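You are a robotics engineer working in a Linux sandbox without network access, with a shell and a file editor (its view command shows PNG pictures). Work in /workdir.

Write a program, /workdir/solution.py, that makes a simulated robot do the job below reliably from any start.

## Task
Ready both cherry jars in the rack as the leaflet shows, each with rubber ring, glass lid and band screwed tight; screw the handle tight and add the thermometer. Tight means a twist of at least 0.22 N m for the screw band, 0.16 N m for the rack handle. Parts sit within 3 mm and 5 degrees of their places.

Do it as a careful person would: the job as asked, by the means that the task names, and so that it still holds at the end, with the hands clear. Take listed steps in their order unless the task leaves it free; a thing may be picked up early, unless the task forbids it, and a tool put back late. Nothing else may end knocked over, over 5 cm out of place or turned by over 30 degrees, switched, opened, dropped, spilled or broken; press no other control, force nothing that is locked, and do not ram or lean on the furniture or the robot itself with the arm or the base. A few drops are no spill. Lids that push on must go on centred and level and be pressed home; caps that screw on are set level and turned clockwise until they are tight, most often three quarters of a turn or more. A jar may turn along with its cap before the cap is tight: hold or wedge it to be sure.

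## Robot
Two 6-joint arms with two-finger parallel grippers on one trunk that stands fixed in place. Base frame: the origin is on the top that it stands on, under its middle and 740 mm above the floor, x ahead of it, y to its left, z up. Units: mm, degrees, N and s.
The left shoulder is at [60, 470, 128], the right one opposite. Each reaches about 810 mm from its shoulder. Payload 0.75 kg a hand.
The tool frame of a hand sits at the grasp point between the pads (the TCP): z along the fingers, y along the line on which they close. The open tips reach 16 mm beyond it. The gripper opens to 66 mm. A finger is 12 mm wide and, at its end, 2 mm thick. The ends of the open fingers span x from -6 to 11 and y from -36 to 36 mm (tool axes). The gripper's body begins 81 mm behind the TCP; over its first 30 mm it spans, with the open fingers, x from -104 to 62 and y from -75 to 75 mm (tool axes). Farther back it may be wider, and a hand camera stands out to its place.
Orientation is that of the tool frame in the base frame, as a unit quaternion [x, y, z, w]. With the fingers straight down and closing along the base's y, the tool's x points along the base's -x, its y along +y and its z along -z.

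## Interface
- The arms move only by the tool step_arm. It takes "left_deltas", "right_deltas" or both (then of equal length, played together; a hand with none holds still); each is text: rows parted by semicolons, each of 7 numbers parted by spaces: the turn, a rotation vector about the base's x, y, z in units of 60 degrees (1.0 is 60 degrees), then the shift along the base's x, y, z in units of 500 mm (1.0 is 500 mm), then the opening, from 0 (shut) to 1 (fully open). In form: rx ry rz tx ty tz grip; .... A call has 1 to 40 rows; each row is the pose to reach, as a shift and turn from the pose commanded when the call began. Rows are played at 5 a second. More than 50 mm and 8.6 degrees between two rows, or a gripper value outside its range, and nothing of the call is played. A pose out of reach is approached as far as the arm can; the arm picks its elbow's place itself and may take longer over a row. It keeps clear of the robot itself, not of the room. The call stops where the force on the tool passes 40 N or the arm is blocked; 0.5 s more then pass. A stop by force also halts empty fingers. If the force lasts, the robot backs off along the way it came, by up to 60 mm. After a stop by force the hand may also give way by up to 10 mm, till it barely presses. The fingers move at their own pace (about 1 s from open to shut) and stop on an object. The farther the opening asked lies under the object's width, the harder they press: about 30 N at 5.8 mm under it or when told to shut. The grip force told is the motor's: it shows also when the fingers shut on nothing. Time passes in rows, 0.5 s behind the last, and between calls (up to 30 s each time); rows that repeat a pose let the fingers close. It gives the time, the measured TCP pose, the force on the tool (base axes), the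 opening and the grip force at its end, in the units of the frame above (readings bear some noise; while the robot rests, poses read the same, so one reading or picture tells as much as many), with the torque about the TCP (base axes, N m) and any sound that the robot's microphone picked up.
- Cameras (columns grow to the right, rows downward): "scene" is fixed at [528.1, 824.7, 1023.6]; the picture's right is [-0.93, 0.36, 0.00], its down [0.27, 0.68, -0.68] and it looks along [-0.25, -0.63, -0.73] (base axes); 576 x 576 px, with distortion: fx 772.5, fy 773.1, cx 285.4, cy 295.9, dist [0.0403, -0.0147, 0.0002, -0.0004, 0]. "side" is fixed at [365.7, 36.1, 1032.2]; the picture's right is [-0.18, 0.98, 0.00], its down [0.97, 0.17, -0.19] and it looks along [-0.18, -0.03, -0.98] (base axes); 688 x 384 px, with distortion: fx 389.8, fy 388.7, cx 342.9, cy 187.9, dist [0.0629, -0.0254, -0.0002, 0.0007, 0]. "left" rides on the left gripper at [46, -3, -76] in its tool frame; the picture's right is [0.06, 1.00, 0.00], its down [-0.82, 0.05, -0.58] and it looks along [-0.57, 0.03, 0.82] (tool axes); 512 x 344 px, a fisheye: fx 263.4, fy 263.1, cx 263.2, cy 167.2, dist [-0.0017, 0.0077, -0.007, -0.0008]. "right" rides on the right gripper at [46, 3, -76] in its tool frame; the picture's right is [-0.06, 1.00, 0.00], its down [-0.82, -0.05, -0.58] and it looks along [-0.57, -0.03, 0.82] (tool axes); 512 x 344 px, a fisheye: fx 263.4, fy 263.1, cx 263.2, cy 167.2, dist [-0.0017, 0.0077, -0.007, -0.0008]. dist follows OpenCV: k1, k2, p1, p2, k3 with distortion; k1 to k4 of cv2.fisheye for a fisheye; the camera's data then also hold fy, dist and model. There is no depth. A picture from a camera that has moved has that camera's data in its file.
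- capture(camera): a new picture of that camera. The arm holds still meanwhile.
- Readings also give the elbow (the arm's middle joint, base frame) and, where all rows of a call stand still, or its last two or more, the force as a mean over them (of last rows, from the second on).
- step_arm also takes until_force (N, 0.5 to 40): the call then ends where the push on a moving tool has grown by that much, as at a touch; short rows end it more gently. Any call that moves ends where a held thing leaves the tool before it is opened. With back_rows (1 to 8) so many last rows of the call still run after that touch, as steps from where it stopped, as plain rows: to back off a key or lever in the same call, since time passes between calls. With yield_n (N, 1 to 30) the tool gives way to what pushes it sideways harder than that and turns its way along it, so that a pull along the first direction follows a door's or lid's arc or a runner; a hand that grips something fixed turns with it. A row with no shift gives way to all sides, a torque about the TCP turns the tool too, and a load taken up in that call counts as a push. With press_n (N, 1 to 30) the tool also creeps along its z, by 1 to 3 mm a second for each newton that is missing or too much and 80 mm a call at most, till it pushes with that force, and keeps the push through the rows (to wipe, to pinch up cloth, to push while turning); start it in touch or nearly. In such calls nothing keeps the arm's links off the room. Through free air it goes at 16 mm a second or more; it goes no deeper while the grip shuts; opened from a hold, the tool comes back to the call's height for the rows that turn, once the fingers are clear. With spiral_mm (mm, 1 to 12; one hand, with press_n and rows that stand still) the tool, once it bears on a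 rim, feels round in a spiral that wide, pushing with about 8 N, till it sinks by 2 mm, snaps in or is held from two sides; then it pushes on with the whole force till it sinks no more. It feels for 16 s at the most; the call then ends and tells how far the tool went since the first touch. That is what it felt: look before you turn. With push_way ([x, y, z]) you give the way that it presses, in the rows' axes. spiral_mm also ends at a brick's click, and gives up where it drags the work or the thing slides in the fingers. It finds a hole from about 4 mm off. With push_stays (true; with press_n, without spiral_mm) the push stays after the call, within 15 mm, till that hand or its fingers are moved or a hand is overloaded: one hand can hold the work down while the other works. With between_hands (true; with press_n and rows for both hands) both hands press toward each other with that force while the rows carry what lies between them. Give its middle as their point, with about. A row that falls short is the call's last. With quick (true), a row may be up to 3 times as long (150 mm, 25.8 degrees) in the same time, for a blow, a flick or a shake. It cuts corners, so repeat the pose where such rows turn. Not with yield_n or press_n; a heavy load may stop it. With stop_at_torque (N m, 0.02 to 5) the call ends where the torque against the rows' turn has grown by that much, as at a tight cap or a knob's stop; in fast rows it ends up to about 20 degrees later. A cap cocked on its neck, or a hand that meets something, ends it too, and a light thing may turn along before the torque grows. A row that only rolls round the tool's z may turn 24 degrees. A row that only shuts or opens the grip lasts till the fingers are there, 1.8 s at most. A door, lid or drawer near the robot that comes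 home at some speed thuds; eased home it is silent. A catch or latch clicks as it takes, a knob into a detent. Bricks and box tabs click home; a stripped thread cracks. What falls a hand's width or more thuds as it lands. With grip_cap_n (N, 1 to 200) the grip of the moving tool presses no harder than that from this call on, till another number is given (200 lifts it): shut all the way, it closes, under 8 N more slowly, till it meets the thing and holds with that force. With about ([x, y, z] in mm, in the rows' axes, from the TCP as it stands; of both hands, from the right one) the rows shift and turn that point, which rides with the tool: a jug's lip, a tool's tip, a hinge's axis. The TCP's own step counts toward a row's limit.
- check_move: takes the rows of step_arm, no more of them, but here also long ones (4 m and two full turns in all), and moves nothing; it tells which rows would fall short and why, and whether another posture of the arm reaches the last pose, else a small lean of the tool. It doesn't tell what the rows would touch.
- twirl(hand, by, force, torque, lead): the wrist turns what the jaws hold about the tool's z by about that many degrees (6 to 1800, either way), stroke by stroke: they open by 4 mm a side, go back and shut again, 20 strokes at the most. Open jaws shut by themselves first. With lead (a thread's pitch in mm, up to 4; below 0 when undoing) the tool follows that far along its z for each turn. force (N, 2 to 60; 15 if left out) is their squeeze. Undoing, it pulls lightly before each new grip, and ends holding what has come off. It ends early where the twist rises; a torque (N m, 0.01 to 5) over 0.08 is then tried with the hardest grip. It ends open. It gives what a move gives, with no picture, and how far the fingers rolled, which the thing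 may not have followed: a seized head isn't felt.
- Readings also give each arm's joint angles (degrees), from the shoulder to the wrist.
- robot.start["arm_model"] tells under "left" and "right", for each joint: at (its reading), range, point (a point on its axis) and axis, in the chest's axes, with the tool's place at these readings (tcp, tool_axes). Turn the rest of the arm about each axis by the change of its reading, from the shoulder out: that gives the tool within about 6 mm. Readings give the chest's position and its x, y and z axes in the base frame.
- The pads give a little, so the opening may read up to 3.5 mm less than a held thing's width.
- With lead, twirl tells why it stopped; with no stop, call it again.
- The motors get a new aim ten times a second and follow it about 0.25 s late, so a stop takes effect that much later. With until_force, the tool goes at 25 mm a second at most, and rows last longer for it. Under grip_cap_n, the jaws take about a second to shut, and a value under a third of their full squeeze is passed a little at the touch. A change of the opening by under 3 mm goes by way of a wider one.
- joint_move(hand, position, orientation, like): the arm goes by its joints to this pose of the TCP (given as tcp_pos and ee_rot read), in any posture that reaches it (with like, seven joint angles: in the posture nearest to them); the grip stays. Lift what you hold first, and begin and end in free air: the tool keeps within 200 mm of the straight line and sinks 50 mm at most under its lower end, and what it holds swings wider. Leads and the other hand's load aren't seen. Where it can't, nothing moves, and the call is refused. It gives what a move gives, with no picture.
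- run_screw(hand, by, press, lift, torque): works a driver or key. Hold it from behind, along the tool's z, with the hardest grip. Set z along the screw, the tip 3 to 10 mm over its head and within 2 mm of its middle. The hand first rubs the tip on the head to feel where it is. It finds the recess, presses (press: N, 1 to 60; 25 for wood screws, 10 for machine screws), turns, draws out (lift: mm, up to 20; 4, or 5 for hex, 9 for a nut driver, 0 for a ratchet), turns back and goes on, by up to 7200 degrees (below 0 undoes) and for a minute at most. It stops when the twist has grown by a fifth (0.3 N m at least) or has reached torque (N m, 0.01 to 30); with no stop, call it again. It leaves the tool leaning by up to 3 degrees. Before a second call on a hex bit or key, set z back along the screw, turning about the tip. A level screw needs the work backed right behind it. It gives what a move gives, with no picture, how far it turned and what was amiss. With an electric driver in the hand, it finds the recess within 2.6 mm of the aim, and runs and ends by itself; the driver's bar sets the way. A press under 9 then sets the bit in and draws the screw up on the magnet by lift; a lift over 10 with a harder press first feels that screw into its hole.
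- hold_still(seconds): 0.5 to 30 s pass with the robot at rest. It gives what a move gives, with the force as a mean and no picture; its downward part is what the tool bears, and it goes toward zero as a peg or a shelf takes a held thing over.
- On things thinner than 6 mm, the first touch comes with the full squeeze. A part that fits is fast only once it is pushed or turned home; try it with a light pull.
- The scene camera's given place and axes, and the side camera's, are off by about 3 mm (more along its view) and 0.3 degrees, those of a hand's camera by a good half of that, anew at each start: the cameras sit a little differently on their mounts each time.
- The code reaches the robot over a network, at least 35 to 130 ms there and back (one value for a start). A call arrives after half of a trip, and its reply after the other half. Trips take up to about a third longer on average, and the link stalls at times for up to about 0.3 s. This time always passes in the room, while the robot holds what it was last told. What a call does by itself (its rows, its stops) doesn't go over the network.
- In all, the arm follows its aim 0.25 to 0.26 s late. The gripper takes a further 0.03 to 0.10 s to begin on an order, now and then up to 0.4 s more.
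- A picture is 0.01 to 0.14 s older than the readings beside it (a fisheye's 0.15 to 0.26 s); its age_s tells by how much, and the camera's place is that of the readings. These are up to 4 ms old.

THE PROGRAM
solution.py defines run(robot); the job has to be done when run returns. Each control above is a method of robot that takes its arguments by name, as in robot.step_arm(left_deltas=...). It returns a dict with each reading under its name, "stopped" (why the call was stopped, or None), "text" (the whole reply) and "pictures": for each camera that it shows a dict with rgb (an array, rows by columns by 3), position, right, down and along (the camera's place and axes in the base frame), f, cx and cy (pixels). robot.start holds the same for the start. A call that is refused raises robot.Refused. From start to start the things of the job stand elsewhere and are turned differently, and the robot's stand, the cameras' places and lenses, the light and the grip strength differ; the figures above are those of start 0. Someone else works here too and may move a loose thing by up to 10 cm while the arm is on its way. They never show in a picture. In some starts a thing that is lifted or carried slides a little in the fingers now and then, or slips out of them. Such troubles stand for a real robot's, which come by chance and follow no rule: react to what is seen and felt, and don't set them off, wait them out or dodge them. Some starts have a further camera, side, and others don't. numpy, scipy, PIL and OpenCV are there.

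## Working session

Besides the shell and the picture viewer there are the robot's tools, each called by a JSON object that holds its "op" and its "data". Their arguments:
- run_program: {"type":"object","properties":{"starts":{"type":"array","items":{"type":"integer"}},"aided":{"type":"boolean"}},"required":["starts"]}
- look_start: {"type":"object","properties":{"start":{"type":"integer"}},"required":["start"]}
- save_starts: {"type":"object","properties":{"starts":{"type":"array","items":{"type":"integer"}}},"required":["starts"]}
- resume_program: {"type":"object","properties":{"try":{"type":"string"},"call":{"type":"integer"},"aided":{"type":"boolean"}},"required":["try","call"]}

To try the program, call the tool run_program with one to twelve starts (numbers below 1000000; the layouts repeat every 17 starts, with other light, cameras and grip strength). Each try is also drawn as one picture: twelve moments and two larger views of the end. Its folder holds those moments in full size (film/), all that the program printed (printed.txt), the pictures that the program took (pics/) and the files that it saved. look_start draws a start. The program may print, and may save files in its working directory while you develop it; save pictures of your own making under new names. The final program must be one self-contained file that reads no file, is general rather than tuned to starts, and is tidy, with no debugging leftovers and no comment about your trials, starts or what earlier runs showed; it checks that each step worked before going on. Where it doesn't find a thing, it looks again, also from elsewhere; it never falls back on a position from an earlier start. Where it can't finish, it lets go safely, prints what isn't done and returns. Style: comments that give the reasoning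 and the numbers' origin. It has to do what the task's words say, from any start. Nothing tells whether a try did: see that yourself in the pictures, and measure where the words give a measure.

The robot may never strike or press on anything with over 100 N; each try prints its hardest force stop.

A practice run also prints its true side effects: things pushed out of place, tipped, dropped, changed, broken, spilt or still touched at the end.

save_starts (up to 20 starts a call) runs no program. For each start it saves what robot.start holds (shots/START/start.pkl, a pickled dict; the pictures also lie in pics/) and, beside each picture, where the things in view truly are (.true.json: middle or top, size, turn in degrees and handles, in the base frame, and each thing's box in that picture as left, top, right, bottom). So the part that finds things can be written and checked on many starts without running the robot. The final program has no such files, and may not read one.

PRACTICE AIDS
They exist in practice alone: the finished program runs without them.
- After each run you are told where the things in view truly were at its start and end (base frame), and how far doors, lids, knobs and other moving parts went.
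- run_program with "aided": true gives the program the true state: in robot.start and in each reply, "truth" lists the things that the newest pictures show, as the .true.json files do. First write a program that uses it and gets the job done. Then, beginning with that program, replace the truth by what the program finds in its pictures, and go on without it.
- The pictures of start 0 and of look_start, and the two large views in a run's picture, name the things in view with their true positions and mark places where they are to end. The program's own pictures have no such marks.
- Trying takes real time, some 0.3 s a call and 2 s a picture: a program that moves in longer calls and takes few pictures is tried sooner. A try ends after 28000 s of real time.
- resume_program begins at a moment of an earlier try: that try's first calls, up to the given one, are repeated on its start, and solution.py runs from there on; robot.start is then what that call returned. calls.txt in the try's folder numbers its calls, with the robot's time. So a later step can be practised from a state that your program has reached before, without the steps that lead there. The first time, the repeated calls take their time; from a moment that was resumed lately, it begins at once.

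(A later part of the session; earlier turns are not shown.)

```bash
cd /workdir; wc -l src/*.py; cat src/h_job.py
```

```text
   103 src/a_head.py
   315 src/b_arm.py
   124 src/c_view.py
   107 src/d_calib.py
    46 src/dev_log.py
   213 src/e_parts.py
   156 src/f_plan.py
   280 src/g_place.py
   461 src/h_job.py
    69 src/x1.py
    42 src/x10.py
    22 src/x11.py
    29 src/x2.py
    24 src/x2b.py
    50 src/x3.py
    50 src/x4.py
    58 src/x5.py
    30 src/x6.py
    27 src/x7.py
    39 src/x8.py
    25 src/x9.py
    21 src/z_devrun.py
  2291 total


# ---------------------------------------------------------------- the job

HOVER = 11.0            # a part is lined up this far over what it goes onto
LAST_BIT = 8.0          # the fingers feel their way down this much of a grasp
# Sideways offsets to try, one after the other, when a part does not go in.
SEARCH = [np.zeros(3)] * 2 + list(1.1 * ROUND[[0, 24, 12, 36]]) + list(2 * ROUND[[6, 30, 18, 42, 0, 24, 12, 36]])
# The holding hand takes the jar's body from the side with this point of its pads, at this
# height: its camera then clears the table, and its paddle the hand that screws.
HOLD_POINT, HOLD_HEIGHT, STAND_OFF = np.array([2.5, 0, 9]), 69.0, 36.0
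# A thread's pitch and length (mm), and the torque readings at which it is tight enough and at
# which to stop: the task's twist, the wrist's friction of up to 0.05 N m, and a margin.
Thread = namedtuple("Thread", "pitch length enough aim")
THREADS = {BAND.name: Thread(4.2, 6.5, 0.27, 0.33), HANDLE.name: Thread(1.25, 4.9, 0.22, 0.27)}


def hold_for(kind, lean):
    """A part of this kind as a hand with this lean holds it, in the tool frame."""
    axis = UP @ pointing(0, lean)
    return Part(kind, kind.pinch - kind.waist * axis, axis)


def opening_for(kind, room):
    """The opening that leaves this much room on each side of a part."""
    return min(kind.width + 2 * room, FULL_OPEN)


def over(kind):
    """How far over its grip the hand has to be for the fingertips to clear a part."""
    return kind.height - kind.waist + TIP - kind.pinch[2] + 12


def pose_over(arm, part, axes, height):
    """The pose `height` over the one in which the fingers grip a part with these axes."""
    last = min(height, LAST_BIT)
    return arm.raised(part.at(part.kind.waist) - axes @ part.kind.pinch + last * UP, axes, height - last)


def pose_with(load, foot, axes):
    """The pose in which a held part has its foot at this place."""
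    return foot - axes @ load.foot, axes


def poses_at(arm, part, axes):
    """The poses in which a hand has brought a part to its seat, halfway in and over its entry, and
    the one from which it looks there first. The picture ends 2 degrees behind the fingers'
    line, so a hand that leans has to stand back for that."""
    kind, lean, ahead = part.kind, lean_of(axes), flat(heading_of(axes))
    poses = [pose_with(hold_for(kind, lean), part.at(height), axes) for height in (max(kind.drop, 0), kind.entry / 2, kind.entry + HOVER)]
    sight = part.at(kind.entry) - poses[-1][0] - axes @ arm.mount
    return poses + [(poses[-1][0] - max(-sight[2] * np.tan(lean + 6 * DEG) - sight @ ahead, 0) * ahead, axes)]


class Job(Workplace):
    """The leaflet's steps."""

    def stance_for(self, arm, part, lean, headings=None):
        """The tool's axes for picking a part up with this lean, or None."""
        if part.kind is HANDLE:     # its black knob would not show against the stand's black post
            headings = [heading for heading in np.arange(0, 360, 10) * DEG if apart(part.foot + 80 * flat(heading), (0, 0)) > 80]
        return best_stance(arm, part.top, lambda axes: [pose_over(arm, part, axes, height) for height in (0, 30, 60)],
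                           lean, opening_for(part.kind, 12), self.obstacles(part), headings)

    def choose(self, kind, place):
        """An arm, the part that it is to take, and the tool's axes at the place. The part has
        to stay upright, so the hand leans the same at both ends, no more than the reach demands."""
        seated, cloud = self.seated(place, kind), self.obstacles(place)
        pairs = sorted(((arm, part) for arm in self.arms for part in self.waiting(kind)),
                       key=lambda pair: apart(pair[0].shoulder, pair[1].foot) - 200 * pair[1].support)
        # Beyond 36 degrees, the fingers' backs would meet the table beside a low part. Beyond 18, the
        # camera loses sight of a long part's foot, so that is a last resort. Leaning backward is
        # for what lies next to an arm's foot, and for keeping off the handle.
        steepest = 18 if kind.stem else 60 if kind is JAR else 36
        leans = sorted(range(-26, steepest + 1, 2), key=lambda lean: max(lean, 8 - lean if lean < 0 else 0))
        for least_gap, lean in [*product((7, 4, 2), leans), *product([2], range(20, 61, 2) if kind.stem else [])]:
            for arm, part in pairs:
                axes = best_stance(arm, seated.at(kind.entry), lambda axes: poses_at(arm, seated, axes),
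                                   lean * DEG, opening_for(kind, 6), cloud, least_gap=least_gap)
                if axes is not None and self.stance_for(arm, part, lean * DEG) is not None:
                    return arm, part, axes
        raise Trouble("no %s is within reach" % kind.name)

    def pick(self, arm, part, lean):
        """Look closely at a loose part and take it."""
        kind, before = part.kind, part.foot
        axes = self.stance_for(arm, part, lean)
        dbg('pick', kind.name, part.foot, 'heading %.0f' % (heading_of(axes) / DEG))
        self.move(arm, *pose_over(arm, part, axes, over(kind) + 60))
        arm.grip(FULL_OPEN)
        view = arm.look()
        self.notice(view)
        axes = None
        if kind is RING:    # the fingers have to come down beside the board's ribs
            axes = self.stance_for(arm, part, lean, across_ribs(view, part) + np.add.outer([-90, 90], np.arange(-30, 31, 10)).ravel() * DEG)
        if axes is None:
            axes = self.stance_for(arm, part, lean)
        if part not in self.waiting(kind) or apart(part.foot, before) > 20 or axes is None:
            raise Trouble("the %s has been moved" % kind.name)
        self.move(arm, *pose_over(arm, part, axes, over(kind)))
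        view = arm.look()
        found = measure(part, [view], shift=(5, 5, 2.5))
        dbg('close', found.foot, found.foot - part.foot, found.support, off_truth(found))
        if found.support < 0.5 or not has_colour(found, view):
            self.loose.remove(part)
            self.notice(view)
            raise Trouble("the %s has been moved" % kind.name)
        # Where the fingers cannot keep off the ribs, little room lets them shove the board only a little.
        self.grasp(arm, found, axes, 4 if kind is RING else 12)
        self.loose.remove(part)
        arm.origin = found, arm.pose()[1]
        self.lift(arm, found)

    def grasp(self, arm, part, axes, room):
        """Come down round a part and grip it."""
        kind = part.kind
        pinch, waist = np.array(kind.pinch), part.at(kind.waist)
        arm.asked_opening = opening_for(kind, room)
        if apart(arm.where(pinch), waist) > 4:
            arm.go(*pose_over(arm, part, axes, (arm.where(pinch) - waist)[2] - 2), 4.0)
        arm.go(*pose_over(arm, part, axes, LAST_BIT), 6.0)
        arm.lower(pinch, waist)
        if arm.where(pinch)[2] > waist[2] + 3.2:
            raise Trouble("the fingers do not get down round the %s" % kind.name)
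        arm.grip(0, grip_cap_n=kind.squeeze)
        arm.rest(2)
        dbg('gripped', arm.opening, arm.where(pinch) - waist, 'turn', turn_of(arm.pose()[1] @ axes.T) / DEG)
        if abs(arm.opening - kind.width) > 4:
            raise Trouble("the fingers missed the %s" % kind.name)

    def lift(self, arm, part):
        """Lift a gripped part clear. The pads have centred it and set it square to them."""
        kind, part = part.kind, part.into(*arm.pose())
        axis = unit(part.axis * [1, 0, 1])
        arm.load = Part(kind, part.at(kind.waist) * [1, 0, 1] - kind.waist * axis, axis)
        arm.rise(45 if kind.stem else 25, 8.0)

    def check_load(self, arm, view, knocked, stem=False):
        """Measure how the part sits in the fingers now. Of itself it only slides down; once it has
        `knocked` against something, it may also have swung. Of a long part, only the `stem` tells that."""
        kind, best = arm.load.kind, None
        if abs(arm.opening - kind.width) > 5:
            raise Trouble("the %s slipped out of the fingers" % kind.name)
        guesses = [(slide, 0) for slide in (0, 3, 7, -3)[:3 + knocked]]
        # The rims of jar and lid tell no tilt.
        if knocked and (stem or kind in (RING, BAND)):
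            guesses += [(0, pivot * (2.25 if stem else 3.5) * DEG) for pivot in (1, -1, 2, -2, 4, -4)]
        tilt = (1.5 if stem else 0.01 if kind.stem else 3 if kind is RING else 0.5) * DEG
        for slide, pivot in guesses:
            axis = spin([0, pivot, 0]) @ arm.load.axis
            guess = Part(kind, arm.load.at(kind.waist - slide) - kind.waist * axis, axis).out_of(view.tcp, view.tool)
            part = measure(guess, [view], shift=(2, 2, 2) if knocked else (0.8, 0.8, 2.5), tilt=tilt,
                           walls=kind.walls + kind.stem * stem, windows=(5 if stem else 9, 4, 2, 2))
            # A further guess has to be clearly better: reflections in a stem can mimic its foot.
            if best is None or part.support > best.support + (0.16 if stem and pivot else 0.08):
                best = part
            if best.support > 0.7:
                break
        new = best.into(view.tcp, view.tool)
        dbg('in hand', new.foot, new.foot - arm.load.foot, 'top', new.top - arm.load.top, 'tilt', best.tilt / DEG, best.support, off_truth(best))
        if best.support < 0.3:
            raise Trouble("the %s sits badly in the fingers" % kind.name)
        arm.load = new
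        return best

    def check_stem(self, arm, near, axes, knocked):
        """Measure a held long part. Its steel mirrors whatever is round it, so do that over
        the bare table, as `near` as may be to a place."""
        cloud = np.vstack([self.obstacles(), shell(at_height(self.rack, 0), 50, 8)] + self.boards)
        spots = [np.array([x, y, 30.0]) for x in range(20, 290, 20) for y in range(-330, 331, 20)]
        for middle in sorted(spots, key=lambda middle: apart(middle, near)):
            # The camera sees the stem against the 60 mm of table beyond it.
            pose = pose_with(arm.load, middle - 25 * flat(heading_of(axes)), axes)
            if np.linalg.norm((cloud - middle)[:, :2], axis=1).min() > 48 and arm.reaches(*pose) \
                    and clearance(arm, [pose], arm.opening, arm.load, cloud) > AMPLE:
                self.move(arm, *pose)
                self.check_load(arm, arm.look(), knocked, stem=True)
                return

    def insert(self, arm, place, axes):
        """Set the held part onto its seat."""
        kind, planned = arm.load.kind, axes

        def aim():
            goal = self.seated(place, kind).foot + offset * (2 if kind.stem else 1)
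            return goal + kind.drop * UP, pose_with(arm.load, goal + (kind.entry + HOVER) * UP, axes)

        for count, offset in enumerate(SEARCH):
            if kind.stem and DELIBERATE: offset = offset + DELIBERATE / 2 * flat(2.0 + kind.radius); dbg('deliberate', offset * 2)
            if kind.stem:
                self.check_stem(arm, aim()[0], axes, count > 0)
                # The last try may have pushed the rack. A held thermometer hides its tube.
                if count and kind is HANDLE:
                    self.move(arm, *poses_at(arm, self.seated(place, kind), swing(axes @ arm.load.axis, UP) @ axes)[-1])
                    self.adopt(place, self.locate(arm.look(), place))
            else:
                self.move(arm, *aim()[1])
                view = arm.look()
                part = self.check_load(arm, view, count > 0)
                # Part and place in one picture: the arm's errors drop out. A jar hides its cup.
                if kind is not JAR:
                    self.adopt(place, self.locate(view, place, part))
            axes = swing(axes @ arm.load.axis, UP) @ axes
            goal, hover = aim()
            if angle_between(axes[:, 2], planned[:, 2]) > (20 if kind.stem else 9) * DEG or not arm.reaches(*hover, SPARE):
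                raise Trouble("the %s has swung in the fingers" % kind.name)
            if angle_between(axes[:, 2], arm.pose()[1][:, 2]) > 2 * DEG or apart(arm.where(arm.load.foot), goal) > 4:
                self.move(arm, *hover)
            arm.lower(arm.load.foot, goal, kind.entry - kind.drop, 0.6)
            dbg('inserted', kind.name, arm.where(arm.load.foot) - goal, arm.force, truth_of(kind, goal))
            # It may be home higher up than expected, having slid since the last look.
            if arm.where(arm.load.foot)[2] < kind.seat + kind.home + 3:
                part = self.check_load(arm, arm.look(), True)
                # A part that has caught on one side has swung instead of going in.
                highest = part.foot[2] - kind.seat + kind.radius * np.sin(part.tilt)
                dbg('highest', highest, part.foot - goal, show_truth())
                if highest < kind.home and apart(part.foot, goal) < 7 and (kind is not HANDLE or highest > -3):
                    return
            arm.rise(max(kind.seat + kind.entry + HOVER - arm.where(arm.load.foot)[2], 5), 5.0)
        raise Trouble("the %s does not go into its place" % kind.name)

    def let_go(self, arm, kind):
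        arm.load = None
        arm.grip(opening_for(kind, 6))
        arm.rise(over(kind) + 2, 6.0)

    def put_back(self, arm):
        """Return the held part to where it was taken."""
        (origin, axes), kind = arm.origin, arm.load.kind
        if kind.stem:
            self.back_into_block(arm, origin, axes)
        else:
            # A short part that has swung lands on its edge and falls flat.
            goal = origin.foot + (1 + kind.radius * np.sin(angle_between(axes @ arm.load.axis, UP))) * UP
            self.move(arm, *arm.raised(*pose_with(arm.load, goal, axes), HOVER))
            arm.lower(arm.load.foot, goal)
        self.let_go(arm, kind)
        self.loose.append(Part(kind, origin.foot, support=2.0))

    def back_into_block(self, arm, origin, axes):
        """Stand a long part far enough into its hole to slide down the rest of it."""
        for offset in SEARCH:
            self.check_stem(arm, origin.foot, axes, True)
            axes = swing(axes @ arm.load.axis, UP) @ axes
            mouth = at_height(origin.foot + 2 * offset, BLOCK_TOP)
            self.move(arm, *pose_with(arm.load, mouth + HOVER * UP, axes))
            arm.lower(arm.load.foot, mouth - 14 * UP, 14)
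            dbg('back', arm.where(arm.load.foot) - mouth, show_truth())
            if arm.where(arm.load.foot)[2] < BLOCK_TOP - 10:
                return
            arm.rise(20, 5.0)

    def misfit(self, view, place, kind):
        """A part that has just been let go, if it is not level and on its seat."""
        guess = self.seated(place, kind)
        # Only the two rims of ring and band tell a tilt; a long part's top leans by its play.
        part = measure(guess, [view], shift=(3, 3, 2), tilt=(3 if kind in (RING, BAND) else 0.01) * DEG)
        dbg('SITS', kind.name, part.top - guess.top, 'tilt', part.tilt / DEG, part.support, has_colour(part, view), off_truth(part))
        if part.support < (0.5 if not has_colour(part, view) else 0.3 if kind.stem else 0):
            raise Trouble("the %s has fallen off" % kind.name)
        amiss = part.top[2] > guess.top[2] + 3.2 or part.tilt > 5 * DEG or apart(part.top, guess.top) > (10 if kind.stem else 5)
        return part if amiss and part.support > 0.4 else None

    def settle(self, arm, place, axes):
        """Put the held part in its place and let go; take it up again if it does not sit well."""
        kind = arm.load.kind
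        for _ in range(3):
            self.insert(arm, place, axes)
            if kind is HANDLE:      # it would not stand before its thread has caught
                for goal in [arm.where(arm.load.foot)] * 3:
                    arm.wind(arm.load.foot, 12 * DEG, goal)
            self.let_go(arm, kind)
            part = self.misfit(arm.look(), place, kind)
            if part is None:
                return
            dbg('MISFIT', show_truth())
            self.grasp(arm, part, arm.pose()[1], 6)
            self.lift(arm, part)
        raise Trouble("the %s does not sit well" % kind.name)

    def recover(self, arm):
        """After a mishap, get clear, and empty the hand."""
        arm.rest(5)
        if arm.load and abs(arm.opening - arm.load.kind.width) > 5:
            arm.load = None
        if not arm.load:
            arm.grip(FULL_OPEN)
        arm.rise(40, 8.0)
        if arm.load:
            self.put_back(arm)

    def fit(self, kind, place):
        """Bring a part of this kind to a place."""
        arm = None
        for _ in range(6):
            try:
                for viewpoints in (VIEWPOINTS, FURTHER_VIEWPOINTS):
                    for looker in sorted(self.arms, key=lambda looker: looker is not arm):
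                        self.survey(looker, viewpoints, kind)
                arm, part, axes = self.choose(kind, place)
                dbg('=====', kind.name, place.name, arm.side, heading_of(axes) / DEG, lean_of(axes) / DEG)
                self.sight(arm, place, opening_for(kind, 6), *poses_at(arm, self.seated(place, kind), axes)[-1])
                self.pick(arm, part, lean_of(axes))
                self.settle(arm, place, axes)
                place.parts.append(kind)
                return
            except Trouble as trouble:
                dbg('TROUBLE', trouble, show_truth())
                last = trouble
                if arm:
                    self.recover(arm)
        raise last

    def fit_both(self, kind):
        """The far cup first, so that nothing has to pass over the near one's stack."""
        source = np.mean([part.foot for part in self.waiting(kind)] or [np.zeros(3)], axis=0)
        for cup in sorted(self.cups, key=lambda cup: -apart(on_rack(self.rack, cup.spot), source)):
            checkpoint(self, 'fit %s %s' % (kind.name, cup.name))
            self.fit(kind, cup)

    def stroke_for(self, arm, part, cloud):
        """The clockwise stroke on a part that leaves the most room, and among those the longest:
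        (merit, clearance, the tool's axes every 10 degrees of it). The hand leans only if it must."""
        kind = part.kind
        for lean in np.arange(0, 31, 3) * DEG:
            way = [pointing(bearing(part.foot - arm.shoulder) + turn * DEG, lean) for turn in range(140, -141, -10)]
            poses = [[pose_over(arm, part, axes, height) for height in (-6, 12)] for axes in way]
            gaps = [min(clearance(arm, pair, opening_for(kind, 6), None, cloud), 12) if all(arm.reaches(*pose) for pose in pair) else -99
                    for pair in poses]
            merit, first, last = max((min(gaps[a:b]) + 0.15 * (b - a), a, b) for a in range(len(way)) for b in range(a + 7, len(way) + 1))
            if merit > -50:
                break
        return merit - 0.5 * lean / DEG, min(gaps[first:last]), way[first:last]

    def holds_for(self, arm, cup):
        """The ways for a hand to take a cup's jar from the side, the best first: (clearance, TCP, axes)."""
        cloud, holds = np.vstack([self.obstacles(cup)] + self.boards), []
        for lean, heading in product((84 * DEG, 78 * DEG), np.arange(0, 360, 6) * DEG):
            axes = pointing(heading, lean)
            p = on_rack(self.rack, cup.spot) + HOLD_HEIGHT * UP - axes @ HOLD_POINT
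            back = p - STAND_OFF * flat(heading)
            way = [(p, axes), (back, axes), (back + 50 * UP, axes), (back + 100 * UP, axes)]
            if all(arm.reaches(*pose) for pose in way):
                holds.append((clearance(arm, way, FULL_OPEN, None, cloud), p, axes))
        return sorted(holds, key=lambda hold: -min(hold[0], 25) - 60 * lean_of(hold[2]))

    def plan_hold(self, place):
        """The arm that holds, the cup whose jar it holds and its axes; the arm that screws and its stroke."""
        part, cloud, plans = self.seated(place, place.mark), self.obstacles(place), []
        cups = [place] if place in self.cups else self.cups
        for cup, (holder, screwer) in product(cups, (self.arms, self.arms[::-1])):
            for gap, p, axes in self.holds_for(holder, cup)[:12 if cup is place else 3]:
                merit, room, stroke = self.stroke_for(screwer, part, np.vstack([cloud, arm_shell(holder, p, axes, 58)]))
                if min(gap, room) > 2:
                    plans.append((merit + min(gap - room, 0) + 0.1 * min(gap, 25), holder, cup, axes, screwer, stroke))
        if not plans:
            raise Trouble("the hands find no room to hold a jar and screw the %s" % part.kind.name)
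        merit, holder, cup, axes, screwer, stroke = max(plans, key=lambda plan: plan[0])
        dbg('===== hold', holder.side, cup.name, 'merit %.0f heading %.0f lean %.0f roll %.0f' % (merit, heading_of(axes) / DEG, lean_of(axes) / DEG, holder.roll_for(part.foot, axes) / DEG),
            screwer.side, 'roll %.0f lean %.0f stroke %d' % (screwer.roll_for(part.foot, stroke[0]) / DEG, lean_of(stroke[0]) / DEG, 10 * len(stroke) - 10))
        return max(plans, key=lambda plan: plan[0])[1:]

    def hold_jar(self, arm, cup, axes):
        """Take the jar's body from the side."""
        p = on_rack(self.rack, cup.spot) + HOLD_HEIGHT * UP - axes @ HOLD_POINT
        back = STAND_OFF * flat(heading_of(axes))
        arm.grip(FULL_OPEN)
        self.move(arm, p - back + 10 * UP, axes, 170)
        arm.go(p - back, axes, 5.0)
        arm.holding = True
        arm.go(p - back / 2, axes, 5.0)
        arm.go(p, axes, 5.0)
        arm.grip(0, grip_cap_n=200)
        arm.rest(2)
        dbg('holds', arm.opening, arm.pose()[0] - p, arm.force)
        if abs(arm.opening - 2 * JAR.radius) > 4:
            raise Trouble("the fingers missed the jar")

    def release_jar(self, arm):
        if arm.holding:
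            arm.grip(FULL_OPEN)
            p, axes = arm.pose()
            arm.go(p - (STAND_OFF + 4) * flat(heading_of(axes)), axes, 5.0)
            arm.holding = False

    def twist_on(self, arm, place, span, twist):
        """One stroke on the gripped top part of a place. Gives the twist at its end; `twist` is the last one's."""
        kind, thread = place.mark, THREADS[place.mark.name]
        goal = at_height(on_rack(self.rack, place.spot), arm.where(kind.pinch)[2])
        while span > 1 * DEG and twist < thread.aim:
            # At the thread's end the twist rises by 0.05 N m a degree, so the steps get short.
            step = min(span, (3 if twist > 0.12 else 8 if place.sunk > 0.85 * thread.length else 24) * DEG)
            sinks = thread.pitch * step / (2 * np.pi)
            goal, span, place.sunk = goal - sinks * UP, span - step, min(place.sunk + sinks, thread.length)
            arm.wind(kind.pinch, step, goal)
            twist = arm.twist()
            if twist > thread.enough - 0.06:
                twist = arm.twist(4)
            dbg('  wind %.0f twist %.2f' % (span / DEG, twist), arm.force, arm.opening, arm.where(kind.pinch) - goal)
        return twist

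    def screw(self, arm, place, stroke):
        """Turn the top part of a place clockwise, stroke by stroke, until it is tight."""
        kind, thread, span = place.mark, THREADS[place.mark.name], (len(stroke) - 1) * 10 * DEG
        self.sight(arm, place, opening_for(kind, 6), *pose_over(arm, self.seated(place, kind), stroke[0], over(kind)))
        twist = 0.0
        # Twice the thread's turns are allowed: it may catch late, or the pads may slip.
        for _ in range(int(4 * np.pi * thread.length / thread.pitch / span) + 2):
            self.grasp(arm, self.seated(place, kind), stroke[0], 6)
            before, twist = twist, self.twist_on(arm, place, span, twist)
            # Where the pads slip before the aim is reached, two strokes that were enough will do.
            if twist >= thread.aim or min(before, twist) >= thread.enough:
                self.let_go(arm, kind)
                dbg('TIGHT', before, twist, place.sunk, show_truth())
                return
            arm.grip(opening_for(kind, 6))
            part = self.seated(place, kind)
            arm.follow([pose_over(arm, part, axes, min(4 + 4 * k, 14)) for k, axes in enumerate(stroke[::-1])])
            self.adopt(place, self.locate(arm.look(), place))
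            dbg('stroke', show_truth())
        raise Trouble("the %s does not get tight" % kind.name)

    def tighten(self, place):
        """Screw the top part of a place tight, while the other hand keeps jar and rack from turning."""
        checkpoint(self, 'tighten ' + place.name)
        for _ in range(3):
            holder, cup, axes, screwer, stroke = self.plan_hold(place)
            try:
                self.find_rack(holder)
                self.hold_jar(holder, cup, axes)
                return self.screw(screwer, place, stroke)
            except Trouble as trouble:
                dbg('TROUBLE', trouble, show_truth())
                last = trouble
                self.recover(screwer)
            finally:
                self.park(screwer)
                self.release_jar(holder)
        raise last

    def clear_hands(self):
        """Leave both hands empty and away from the work, as far as that can be done."""
        for arm in sorted(self.arms, key=lambda arm: arm.holding):
            for action in [self.release_jar] + [self.recover] * bool(arm.load) + [self.park]:
                try:
                    action(arm)
                except Trouble as trouble:
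                    print("While clearing the hands:", trouble)

    def steps(self):
        """The leaflet's steps in their order: what is to be done, and how."""
        return [("finding the rack and the parts", self.get_bearings),
                ("jars into the rack", lambda: self.fit_both(JAR)),
                ("rubber rings onto the jars", lambda: self.fit_both(RING)),
                ("glass lids onto the jars", lambda: self.fit_both(LID)),
                ("screw bands onto the jars", lambda: self.fit_both(BAND)),
                ("first band tight", lambda: self.tighten(self.cups[0])),
                ("second band tight", lambda: self.tighten(self.cups[1])),
                ("handle onto its stud", lambda: self.fit(HANDLE, self.stud)),
                ("handle tight", lambda: self.tighten(self.stud)),
                ("thermometer into its tube", lambda: self.fit(THERMOMETER, self.tube))]
```

```bash
cd /workdir; cat src/b_arm.py
```

```text
# ---------------------------------------------------------------- arms

JOINTS = [0, 1, 3, 4, 5, 6]   # of the seven readings, the third is no joint
LOADED = [1, 2, 4]            # shoulder, elbow and wrist bear the arm's weight
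FULL_OPEN = 66.0
TIP = 16.0                    # the fingertips reach this far beyond the TCP
STRETCHED = 606.0             # shoulder to wrist, two links of equal length
REACH = 587.0                 # work is planned within this; the arm gets unruly 6 mm beyond it
SPARE = 6.0
ROLL_LIMIT = 158 * DEG        # forearm and wrist roll 175 degrees; keep some for corrections
# The robot keeps the hand's rail, camera and paddle (their corners, tool frame) away from the
# axis of the arm's own foot: by height, so far (from check_move, and 12 mm for its own errors).
HAND_CORNERS = np.array([*product((-40, 0, 40), (-75, -38, 0, 38, 75), (-81, -129)), (62, 0, -135), (-104, 0, -135)])
FOOT_ROOM = (144, 154, 206, 236), (116, 90, 90, 0)
# From commands against readings in free air: a joint starts to move only once its command
# leads it by its play, which grows with its load, and its load drags it off the command.
PLAY = np.array([0.16, 0.5, 0.48, 0.14, 0.2, 0.18]) * DEG
PLAY_PER_NM = np.array([0, 0.1, 0, 0, 0, 0]) * DEG
DRAG_PER_NM = np.array([0, 0.22, 0.1, 0, 0.5, 0]) * DEG
# Joint errors that are not worth a move: each is about 0.3 mm at the fingertips.
NEGLIGIBLE = np.array([0.03, 0.05, 0.04, 0.08, 0.07, 0.3]) * DEG
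# Friction alone reads as up to 5 N upward while the hand sinks; more means that it bears on something.
BEARING = 7.0
# Spread of an arm's 15 unknown errors: the zeros of six joints, the sag of shoulder, elbow
# and wrist per N m, the shift (mm) and turn of the camera on its mount.
ERROR_SPREAD = np.r_[np.array([2, 2, 2, 5, 3, 3, 0.1, 0.15, 0.4]) * DEG, [2.5] * 3, [0.2 * DEG] * 3]


class Arm:
    """One arm: where it truly is, and how to get it to a pose in spite of friction."""

    def __init__(self, robot, side):
        self.robot, self.side = robot, side
        start = robot.start
        model = start["arm_model"][side]
        chest = np.array(start["chest position"])
        self.zero = np.array(model["at"])[JOINTS] * DEG
        self.axes0 = unit(np.array(model["axis"], float)[JOINTS])
        self.points0 = np.array(model["point"])[JOINTS] + chest
        self.tcp0 = np.array(model["tcp"]) + chest
        self.tool0 = nearest_rotation(np.array(model["tool_axes"]).T)
        self.shoulder = self.points0[1]
        self.hand_length = np.linalg.norm(self.tcp0 - self.points0[4])
        self.sign = 1 if self.shoulder[1] > 0 else -1
        # The camera's mount as the task gives it; calibration finds how it sits today.
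        picture = start["pictures"][side]
        given = np.array([picture["right"], picture["down"], picture["along"]]).T
        self.mount = np.array([46.5, -2.8 * self.sign, -76.2])
        self.mount_axes = nearest_rotation(self.tool0.T @ given)
        self.errors = np.zeros(15)
        self.lead = np.zeros(6)     # where each command stands in its joint's play, -1 to 1
        self.asked_opening = FULL_OPEN
        self.load = None            # the part in the fingers, in the tool frame
        self.origin = None          # that part where it was taken, and the tool's axes there
        self.holding = False        # whether the fingers are round a jar's body
        self.read(start)

    def chain(self, q):
        """TCP, tool axes, joint axes and points on them, at these joint angles."""
        turn, shift, axes, points = np.eye(3), np.zeros(3), [], []
        for axis, point, angle in zip(self.axes0, self.points0, q - self.zero):
            axes.append(turn @ axis)
            points.append(turn @ point + shift)
            step = spin(axis * angle)
            shift = shift + turn @ (point - step @ point)
            turn = turn @ step
        return turn @ self.tcp0 + shift, turn @ self.tool0, np.array(axes), np.array(points)

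    def miss(self, q, p, axes):
        """How far the pose (p, axes) lies from the one at q, and the Jacobian there."""
        p0, axes0, joint_axes, points = self.chain(q)
        jacobian = np.vstack([np.cross(joint_axes, p0 - points).T, joint_axes.T])
        return np.r_[p - p0, turn_of(axes @ axes0.T)], jacobian

    def read(self, reply):
        """Take over a reply. Joint angles and TCP pose are both rounded, so merge them."""
        side = self.side
        q = np.array(reply[side + "_joint angles"])[JOINTS] * DEG
        error, jacobian = self.miss(q, np.array(reply[side + "_tcp_pos"]),
                                    Rotation.from_quat(reply[side + "_ee_rot"]).as_matrix())
        weight = 1 / np.array([0.1] * 3 + [0.06 * DEG] * 3)
        self.q = q + np.linalg.lstsq(np.vstack([jacobian * weight[:, None], np.eye(6) / (0.04 * DEG)]),
                                     np.r_[error * weight, np.zeros(6)], rcond=None)[0]
        self.opening = reply[side + "_opening"]
        self.force = np.array(reply[side + "_contact_force"])
        self.torque = np.array(reply[side + "_wrist_torque"])

    def weights(self, q):
        """The arm's weight on shoulder, elbow and wrist (N m), from rough masses (kg) at
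        elbow, wrist and hand. The fitted factors that go with it make up for their errors."""
        _, _, axes, points = self.chain(q)
        places, masses = points[[2, 4, 5]], np.array([0.7, 0.5, 0.65])
        result = np.zeros(6)
        for k, joint in enumerate(LOADED):
            result[joint] = axes[joint] @ np.cross(masses[k:] @ (places[k:] - points[joint]), -0.00981 * UP)
        return result

    def bend(self, q, errors):
        """True joint angles less the read ones: wrong zeros, and sag under the arm's weight."""
        result = errors[:6].copy()
        result[LOADED] += errors[6:9] * self.weights(q)[LOADED]
        return result

    def play_at(self, q):
        return PLAY + PLAY_PER_NM * abs(self.weights(q))

    def command(self, q, lead):
        """The joint angles to ask for, so that the arm stands at q with this lead."""
        return q + lead * self.play_at(q) - DRAG_PER_NM * self.weights(q)

    def pose(self, q=None, errors=None):
        """True TCP and tool axes."""
        q = self.q if q is None else q
        return self.chain(q + self.bend(q, self.errors if errors is None else errors))[:2]

    def camera(self, q=None, errors=None):
        """True place and axes of the hand camera."""
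        errors = self.errors if errors is None else errors
        p, axes = self.pose(q, errors)
        return p + axes @ (self.mount + errors[9:12]), axes @ self.mount_axes @ spin(errors[12:])

    def roll_for(self, p, axes):
        """Wrist roll that this pose needs; none when the camera looks away from the shoulder."""
        return wrap(heading_of(axes) - bearing(p - self.shoulder))

    def ceiling(self, p, axes, spare=0.0):
        """Greatest height that the TCP reaches over p with these axes."""
        wrist = p - self.hand_length * axes[:, 2]
        rise = np.sqrt(max((REACH + spare) ** 2 - apart(wrist, self.shoulder) ** 2, 0))
        return self.shoulder[2] + rise + self.hand_length * axes[2, 2]

    def forearm(self, p, axes):
        """The wrist's place and the forearm's direction (elbow up) for this pose."""
        to_wrist = p - self.hand_length * axes[:, 2] - self.shoulder
        slope = np.arcsin(unit(to_wrist)[2]) - np.arccos(min(np.linalg.norm(to_wrist) / STRETCHED, 1))
        return self.shoulder + to_wrist, np.cos(slope) * flat(bearing(to_wrist)) + np.sin(slope) * UP

    def crowds_foot(self, p, axes, spare):
        if apart(p, self.shoulder) > 350:
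            return False
        corners = p + HAND_CORNERS @ axes.T
        room = np.hypot(*(corners - self.shoulder)[:, :2].T) - np.interp(corners[:, 2], *FOOT_ROOM)
        return min(room.min(), apart(p - self.hand_length * axes[:, 2], self.shoulder) - 140) < -spare

    def reaches(self, p, axes, spare=0.0):
        wrist, forearm = self.forearm(p, axes)
        if np.linalg.norm(wrist - self.shoulder) > REACH + spare + 0.5 or self.crowds_foot(p, axes, spare):
            return False
        hinge = np.cross(forearm, axes[:, 2])
        rolls = angle_between(hinge, flat(bearing(wrist - self.shoulder) + np.pi / 2)), angle_between(hinge, axes[:, 1])
        # The wrist bends 126 degrees at most, and must not come straight.
        return max(rolls) < ROLL_LIMIT and 18 * DEG < angle_between(forearm, axes[:, 2]) < 120 * DEG

    def joints_for(self, p, axes, near):
        """Joint readings, next to those `near`, at which the tool truly has this pose."""
        q = near.copy()
        for _ in range(40):
            error, jacobian = self.miss(q + self.bend(q, self.errors), p, axes)
            step = np.linalg.solve(jacobian, error)
            q += step * min(1, 0.4 / max(abs(step).max(), 1e-9))
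            if abs(step).max() < 1e-4:
                return q
        raise Trouble("a pose is out of the %s arm's reach" % self.side)

    def call(self, rows, **options):
        """One step_arm call; rows are (rotation vector, shift) from the commanded pose."""
        grip = self.asked_opening / FULL_OPEN
        text = ";".join(" ".join("%.6f" % v for v in (*(turn / (60 * DEG)), *(shift / 500), grip))
                        for turn, shift in rows)
        try:
            reply = self.robot.step_arm(**{self.side + "_deltas": text}, **options)
        except self.robot.Refused as refusal:
            raise Trouble("a move of the %s arm was refused: %s" % (self.side, refusal))
        self.read(reply)
        if reply["stopped"]:
            self.lead = np.zeros(6)
            raise Trouble("the %s arm was stopped: %s" % (self.side, reply["stopped"]))

    def send(self, commands):
        """Go through these joint commands, one a row; the first is the one that stands now."""
        poses = [self.chain(commands[0])[:2]]
        for a, b in zip(commands, commands[1:]):
            p, axes = self.chain(b)[:2]
            # A row may be 50 mm and 8.6 degrees long.
            size = max(np.linalg.norm(p - poses[-1][0]) / 46, np.linalg.norm(turn_of(axes @ poses[-1][1].T)) / (8 * DEG))
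            poses += [self.chain(q)[:2] for q in np.linspace(a, b, int(size) + 2)[1:]]
        # Short calls keep each one's turn under half a circle, where it is unambiguous.
        for k in range(0, len(poses) - 1, 21):
            p0, axes0 = poses[k]
            self.call([(turn_of(axes @ axes0.T), p - p0) for p, axes in poses[k + 1:k + 22]])

    def play(self, path):
        """Run through these joint readings, one a row. Where a joint turns round, its
        command first jumps across the play, so that the tool keeps to the path."""
        begin, lead, expected, way = self.q, self.lead, self.q, np.zeros(6)
        commands = [self.command(begin, lead)]
        for q in path:
            moves = abs(q - expected) > NEGLIGIBLE
            way = np.where(moves, np.sign(q - expected), way)
            lead = np.where(moves, way * np.maximum(1, way * lead), lead)
            expected = np.where(moves, q, expected)
            commands.append(self.command(expected, lead))
        self.send(commands)
        # A joint that has moved stands at the edge of its play; one that stuck needs more lead.
        moved = (way != 0) & (abs(self.q - begin) > 1.5 * NEGLIGIBLE)
        self.lead = np.where(moved, way, np.clip(lead + (expected - self.q) / self.play_at(self.q), -2.5, 2.5))

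    def nudge(self, step, lead=None):
        """Add a small step to the joints' commands, and set their lead if one is given. The
        step is spread over rows, since a joint that breaks loose under a jolt overshoots."""
        begin, lead = self.q, self.lead if lead is None else lead
        self.send(np.linspace(self.command(begin, self.lead), self.command(begin + step, lead), 4))
        self.lead = np.clip(lead + (begin + step - self.q) / self.play_at(self.q), -2, 2)

    def follow(self, poses):
        """Run through these true poses, one a row."""
        path = [self.q]
        for p, axes in poses:
            path.append(self.joints_for(p, axes, path[-1]))
        self.play(path[1:])

    def go(self, p, axes, pace=25.0):
        """Straight to a pose, about `pace` mm a row. It ends within some 2 mm."""
        p0, axes0 = self.pose()
        turn = turn_of(axes @ axes0.T)
        rows = max(np.linalg.norm(p - p0) / pace, np.linalg.norm(turn) / (6 * DEG))
        self.follow([(p0 + t * (p - p0), spin(t * turn) @ axes0) for t in eased(rows)])

    def where(self, point):
        """A point of the tool frame in the base frame."""
        p, axes = self.pose()
        return p + axes @ point

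    def raised(self, p, axes, by):
        """A pose that much higher. Where the arm does not get that high with the same axes, it
        keeps its elbow as it is and tips the hand outward, by about 0.1 degrees a mm."""
        if p[2] + by < self.ceiling(p, axes):
            return p + by * UP, axes
        hand, outward = self.hand_length * axes[:, 2], unit(p - self.hand_length * axes[:, 2] - self.shoulder)
        arc = UP - outward * outward[2]
        return p + by * UP, swing(unit(hand), unit(hand + by * (UP - arc * hand[2] / (arc @ hand)))) @ axes

    def rise(self, by, pace=12.0):
        """Go up. A hand that pressed on something at first only eases its push, so it may take two goes."""
        p, axes = self.raised(*self.pose(), by)
        for _ in range(3):
            self.go(p, axes, pace)
            if self.pose()[0][2] > p[2] - 4:
                return

    def descent(self, point):
        """Joint steps that let a point of the tool down by 1 mm, and the wrist's steps that
        shift it by 1 mm along x and y."""
        _, _, axes, points = self.chain(self.q)
        jacobian = np.vstack([np.cross(axes, self.where(point) - points).T, axes.T])
        fall = np.linalg.solve(jacobian, np.r_[-UP, 0, 0, 0])
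        # Tiny steps of the shoulder come in jerks. Under a forearm that is about level, it can rest.
        if unit(points[4] - points[2])[2] > -np.sin(8 * DEG):
            fall = np.zeros(6)
            fall[2:5] = np.linalg.solve(jacobian[:3, 2:5], -UP)
        steer = np.zeros((6, 2))
        steer[3:5] = np.linalg.pinv(jacobian[:2, 3:5])
        return fall, steer

    def lower(self, point, goal, gate=0.0, slack=0.7):
        """Let a point of the tool down onto `goal` in short steps; False if it bears on something
        before that. The wrist, which has the least play, steers: at `gate` mm over the goal the
        point is to be within `slack` mm of the plumb line. Below that, what it has entered guides it."""
        patience = 8
        for count in range(50):
            miss = goal - self.where(point)
            left, off = -miss[2], np.hypot(*miss[:2])
            dbg('   lower', -miss, self.force, self.lead)
            if left < 0.6:
                return True
            fall, steer = self.descent(point)
            if count and self.force[2] > BEARING:
                self.nudge(-2 * fall)
                return False
            down = min(2.2 + 0.15 * abs(left - gate), 4, 0.75 * left + 0.4)
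            if -0.5 < left - gate < 4 and off > slack and patience:
                down, patience = 0.3, patience - 1
            sideways = 0.75 * min(1, 3 / max(off, 1e-6)) * miss[:2] * (left > gate - 1 and off > 0.4 * slack)
            # At the outset, take up most of the play of a shoulder or elbow that has to turn round.
            turning = (fall * self.lead < 0) & np.isin(np.arange(6), (1, 2)) & (count == 0)
            self.nudge(down * fall + steer @ sideways, np.where(turning, 0.5 * np.sign(fall), self.lead))
        return False

    def grip(self, opening, **options):
        self.asked_opening = float(np.clip(opening, 0, FULL_OPEN))
        self.call([(np.zeros(3), np.zeros(3))] * 2, **options)

    def rest(self, rows=1):
        self.call([(np.zeros(3), np.zeros(3))] * rows)

    def twist(self, readings=1):
        """Clockwise torque that the fingers put on what they hold. One reading is 0.03 N m off."""
        torques = [self.torque]
        for _ in range(readings - 1):
            self.rest()
            torques.append(self.torque)
        return -np.mean(torques, axis=0) @ self.chain(self.q)[1][:, 2]

    def wind(self, point, angle, goal):
        """Turn the hand clockwise about the plumb line through a point of the tool. Friction lets
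        that point stray, so draw it halfway to `goal`, but not down while it bears on something."""
        (p, axes), centre, turn = self.pose(), self.where(point), spin(-angle * UP)
        pull = np.clip(0.5 * (goal - centre), (-1, -1, 0 if self.force[2] > BEARING else -1.5), 1)
        self.nudge(self.joints_for(centre + pull + turn @ (p - centre), turn @ axes, self.q) - self.q)

    def look(self):
        # The picture is up to 0.26 s older than the readings, so come to rest first.
        self.rest(3)
        return View(self.robot.capture(camera=self.side)["pictures"][self.side], self)
```

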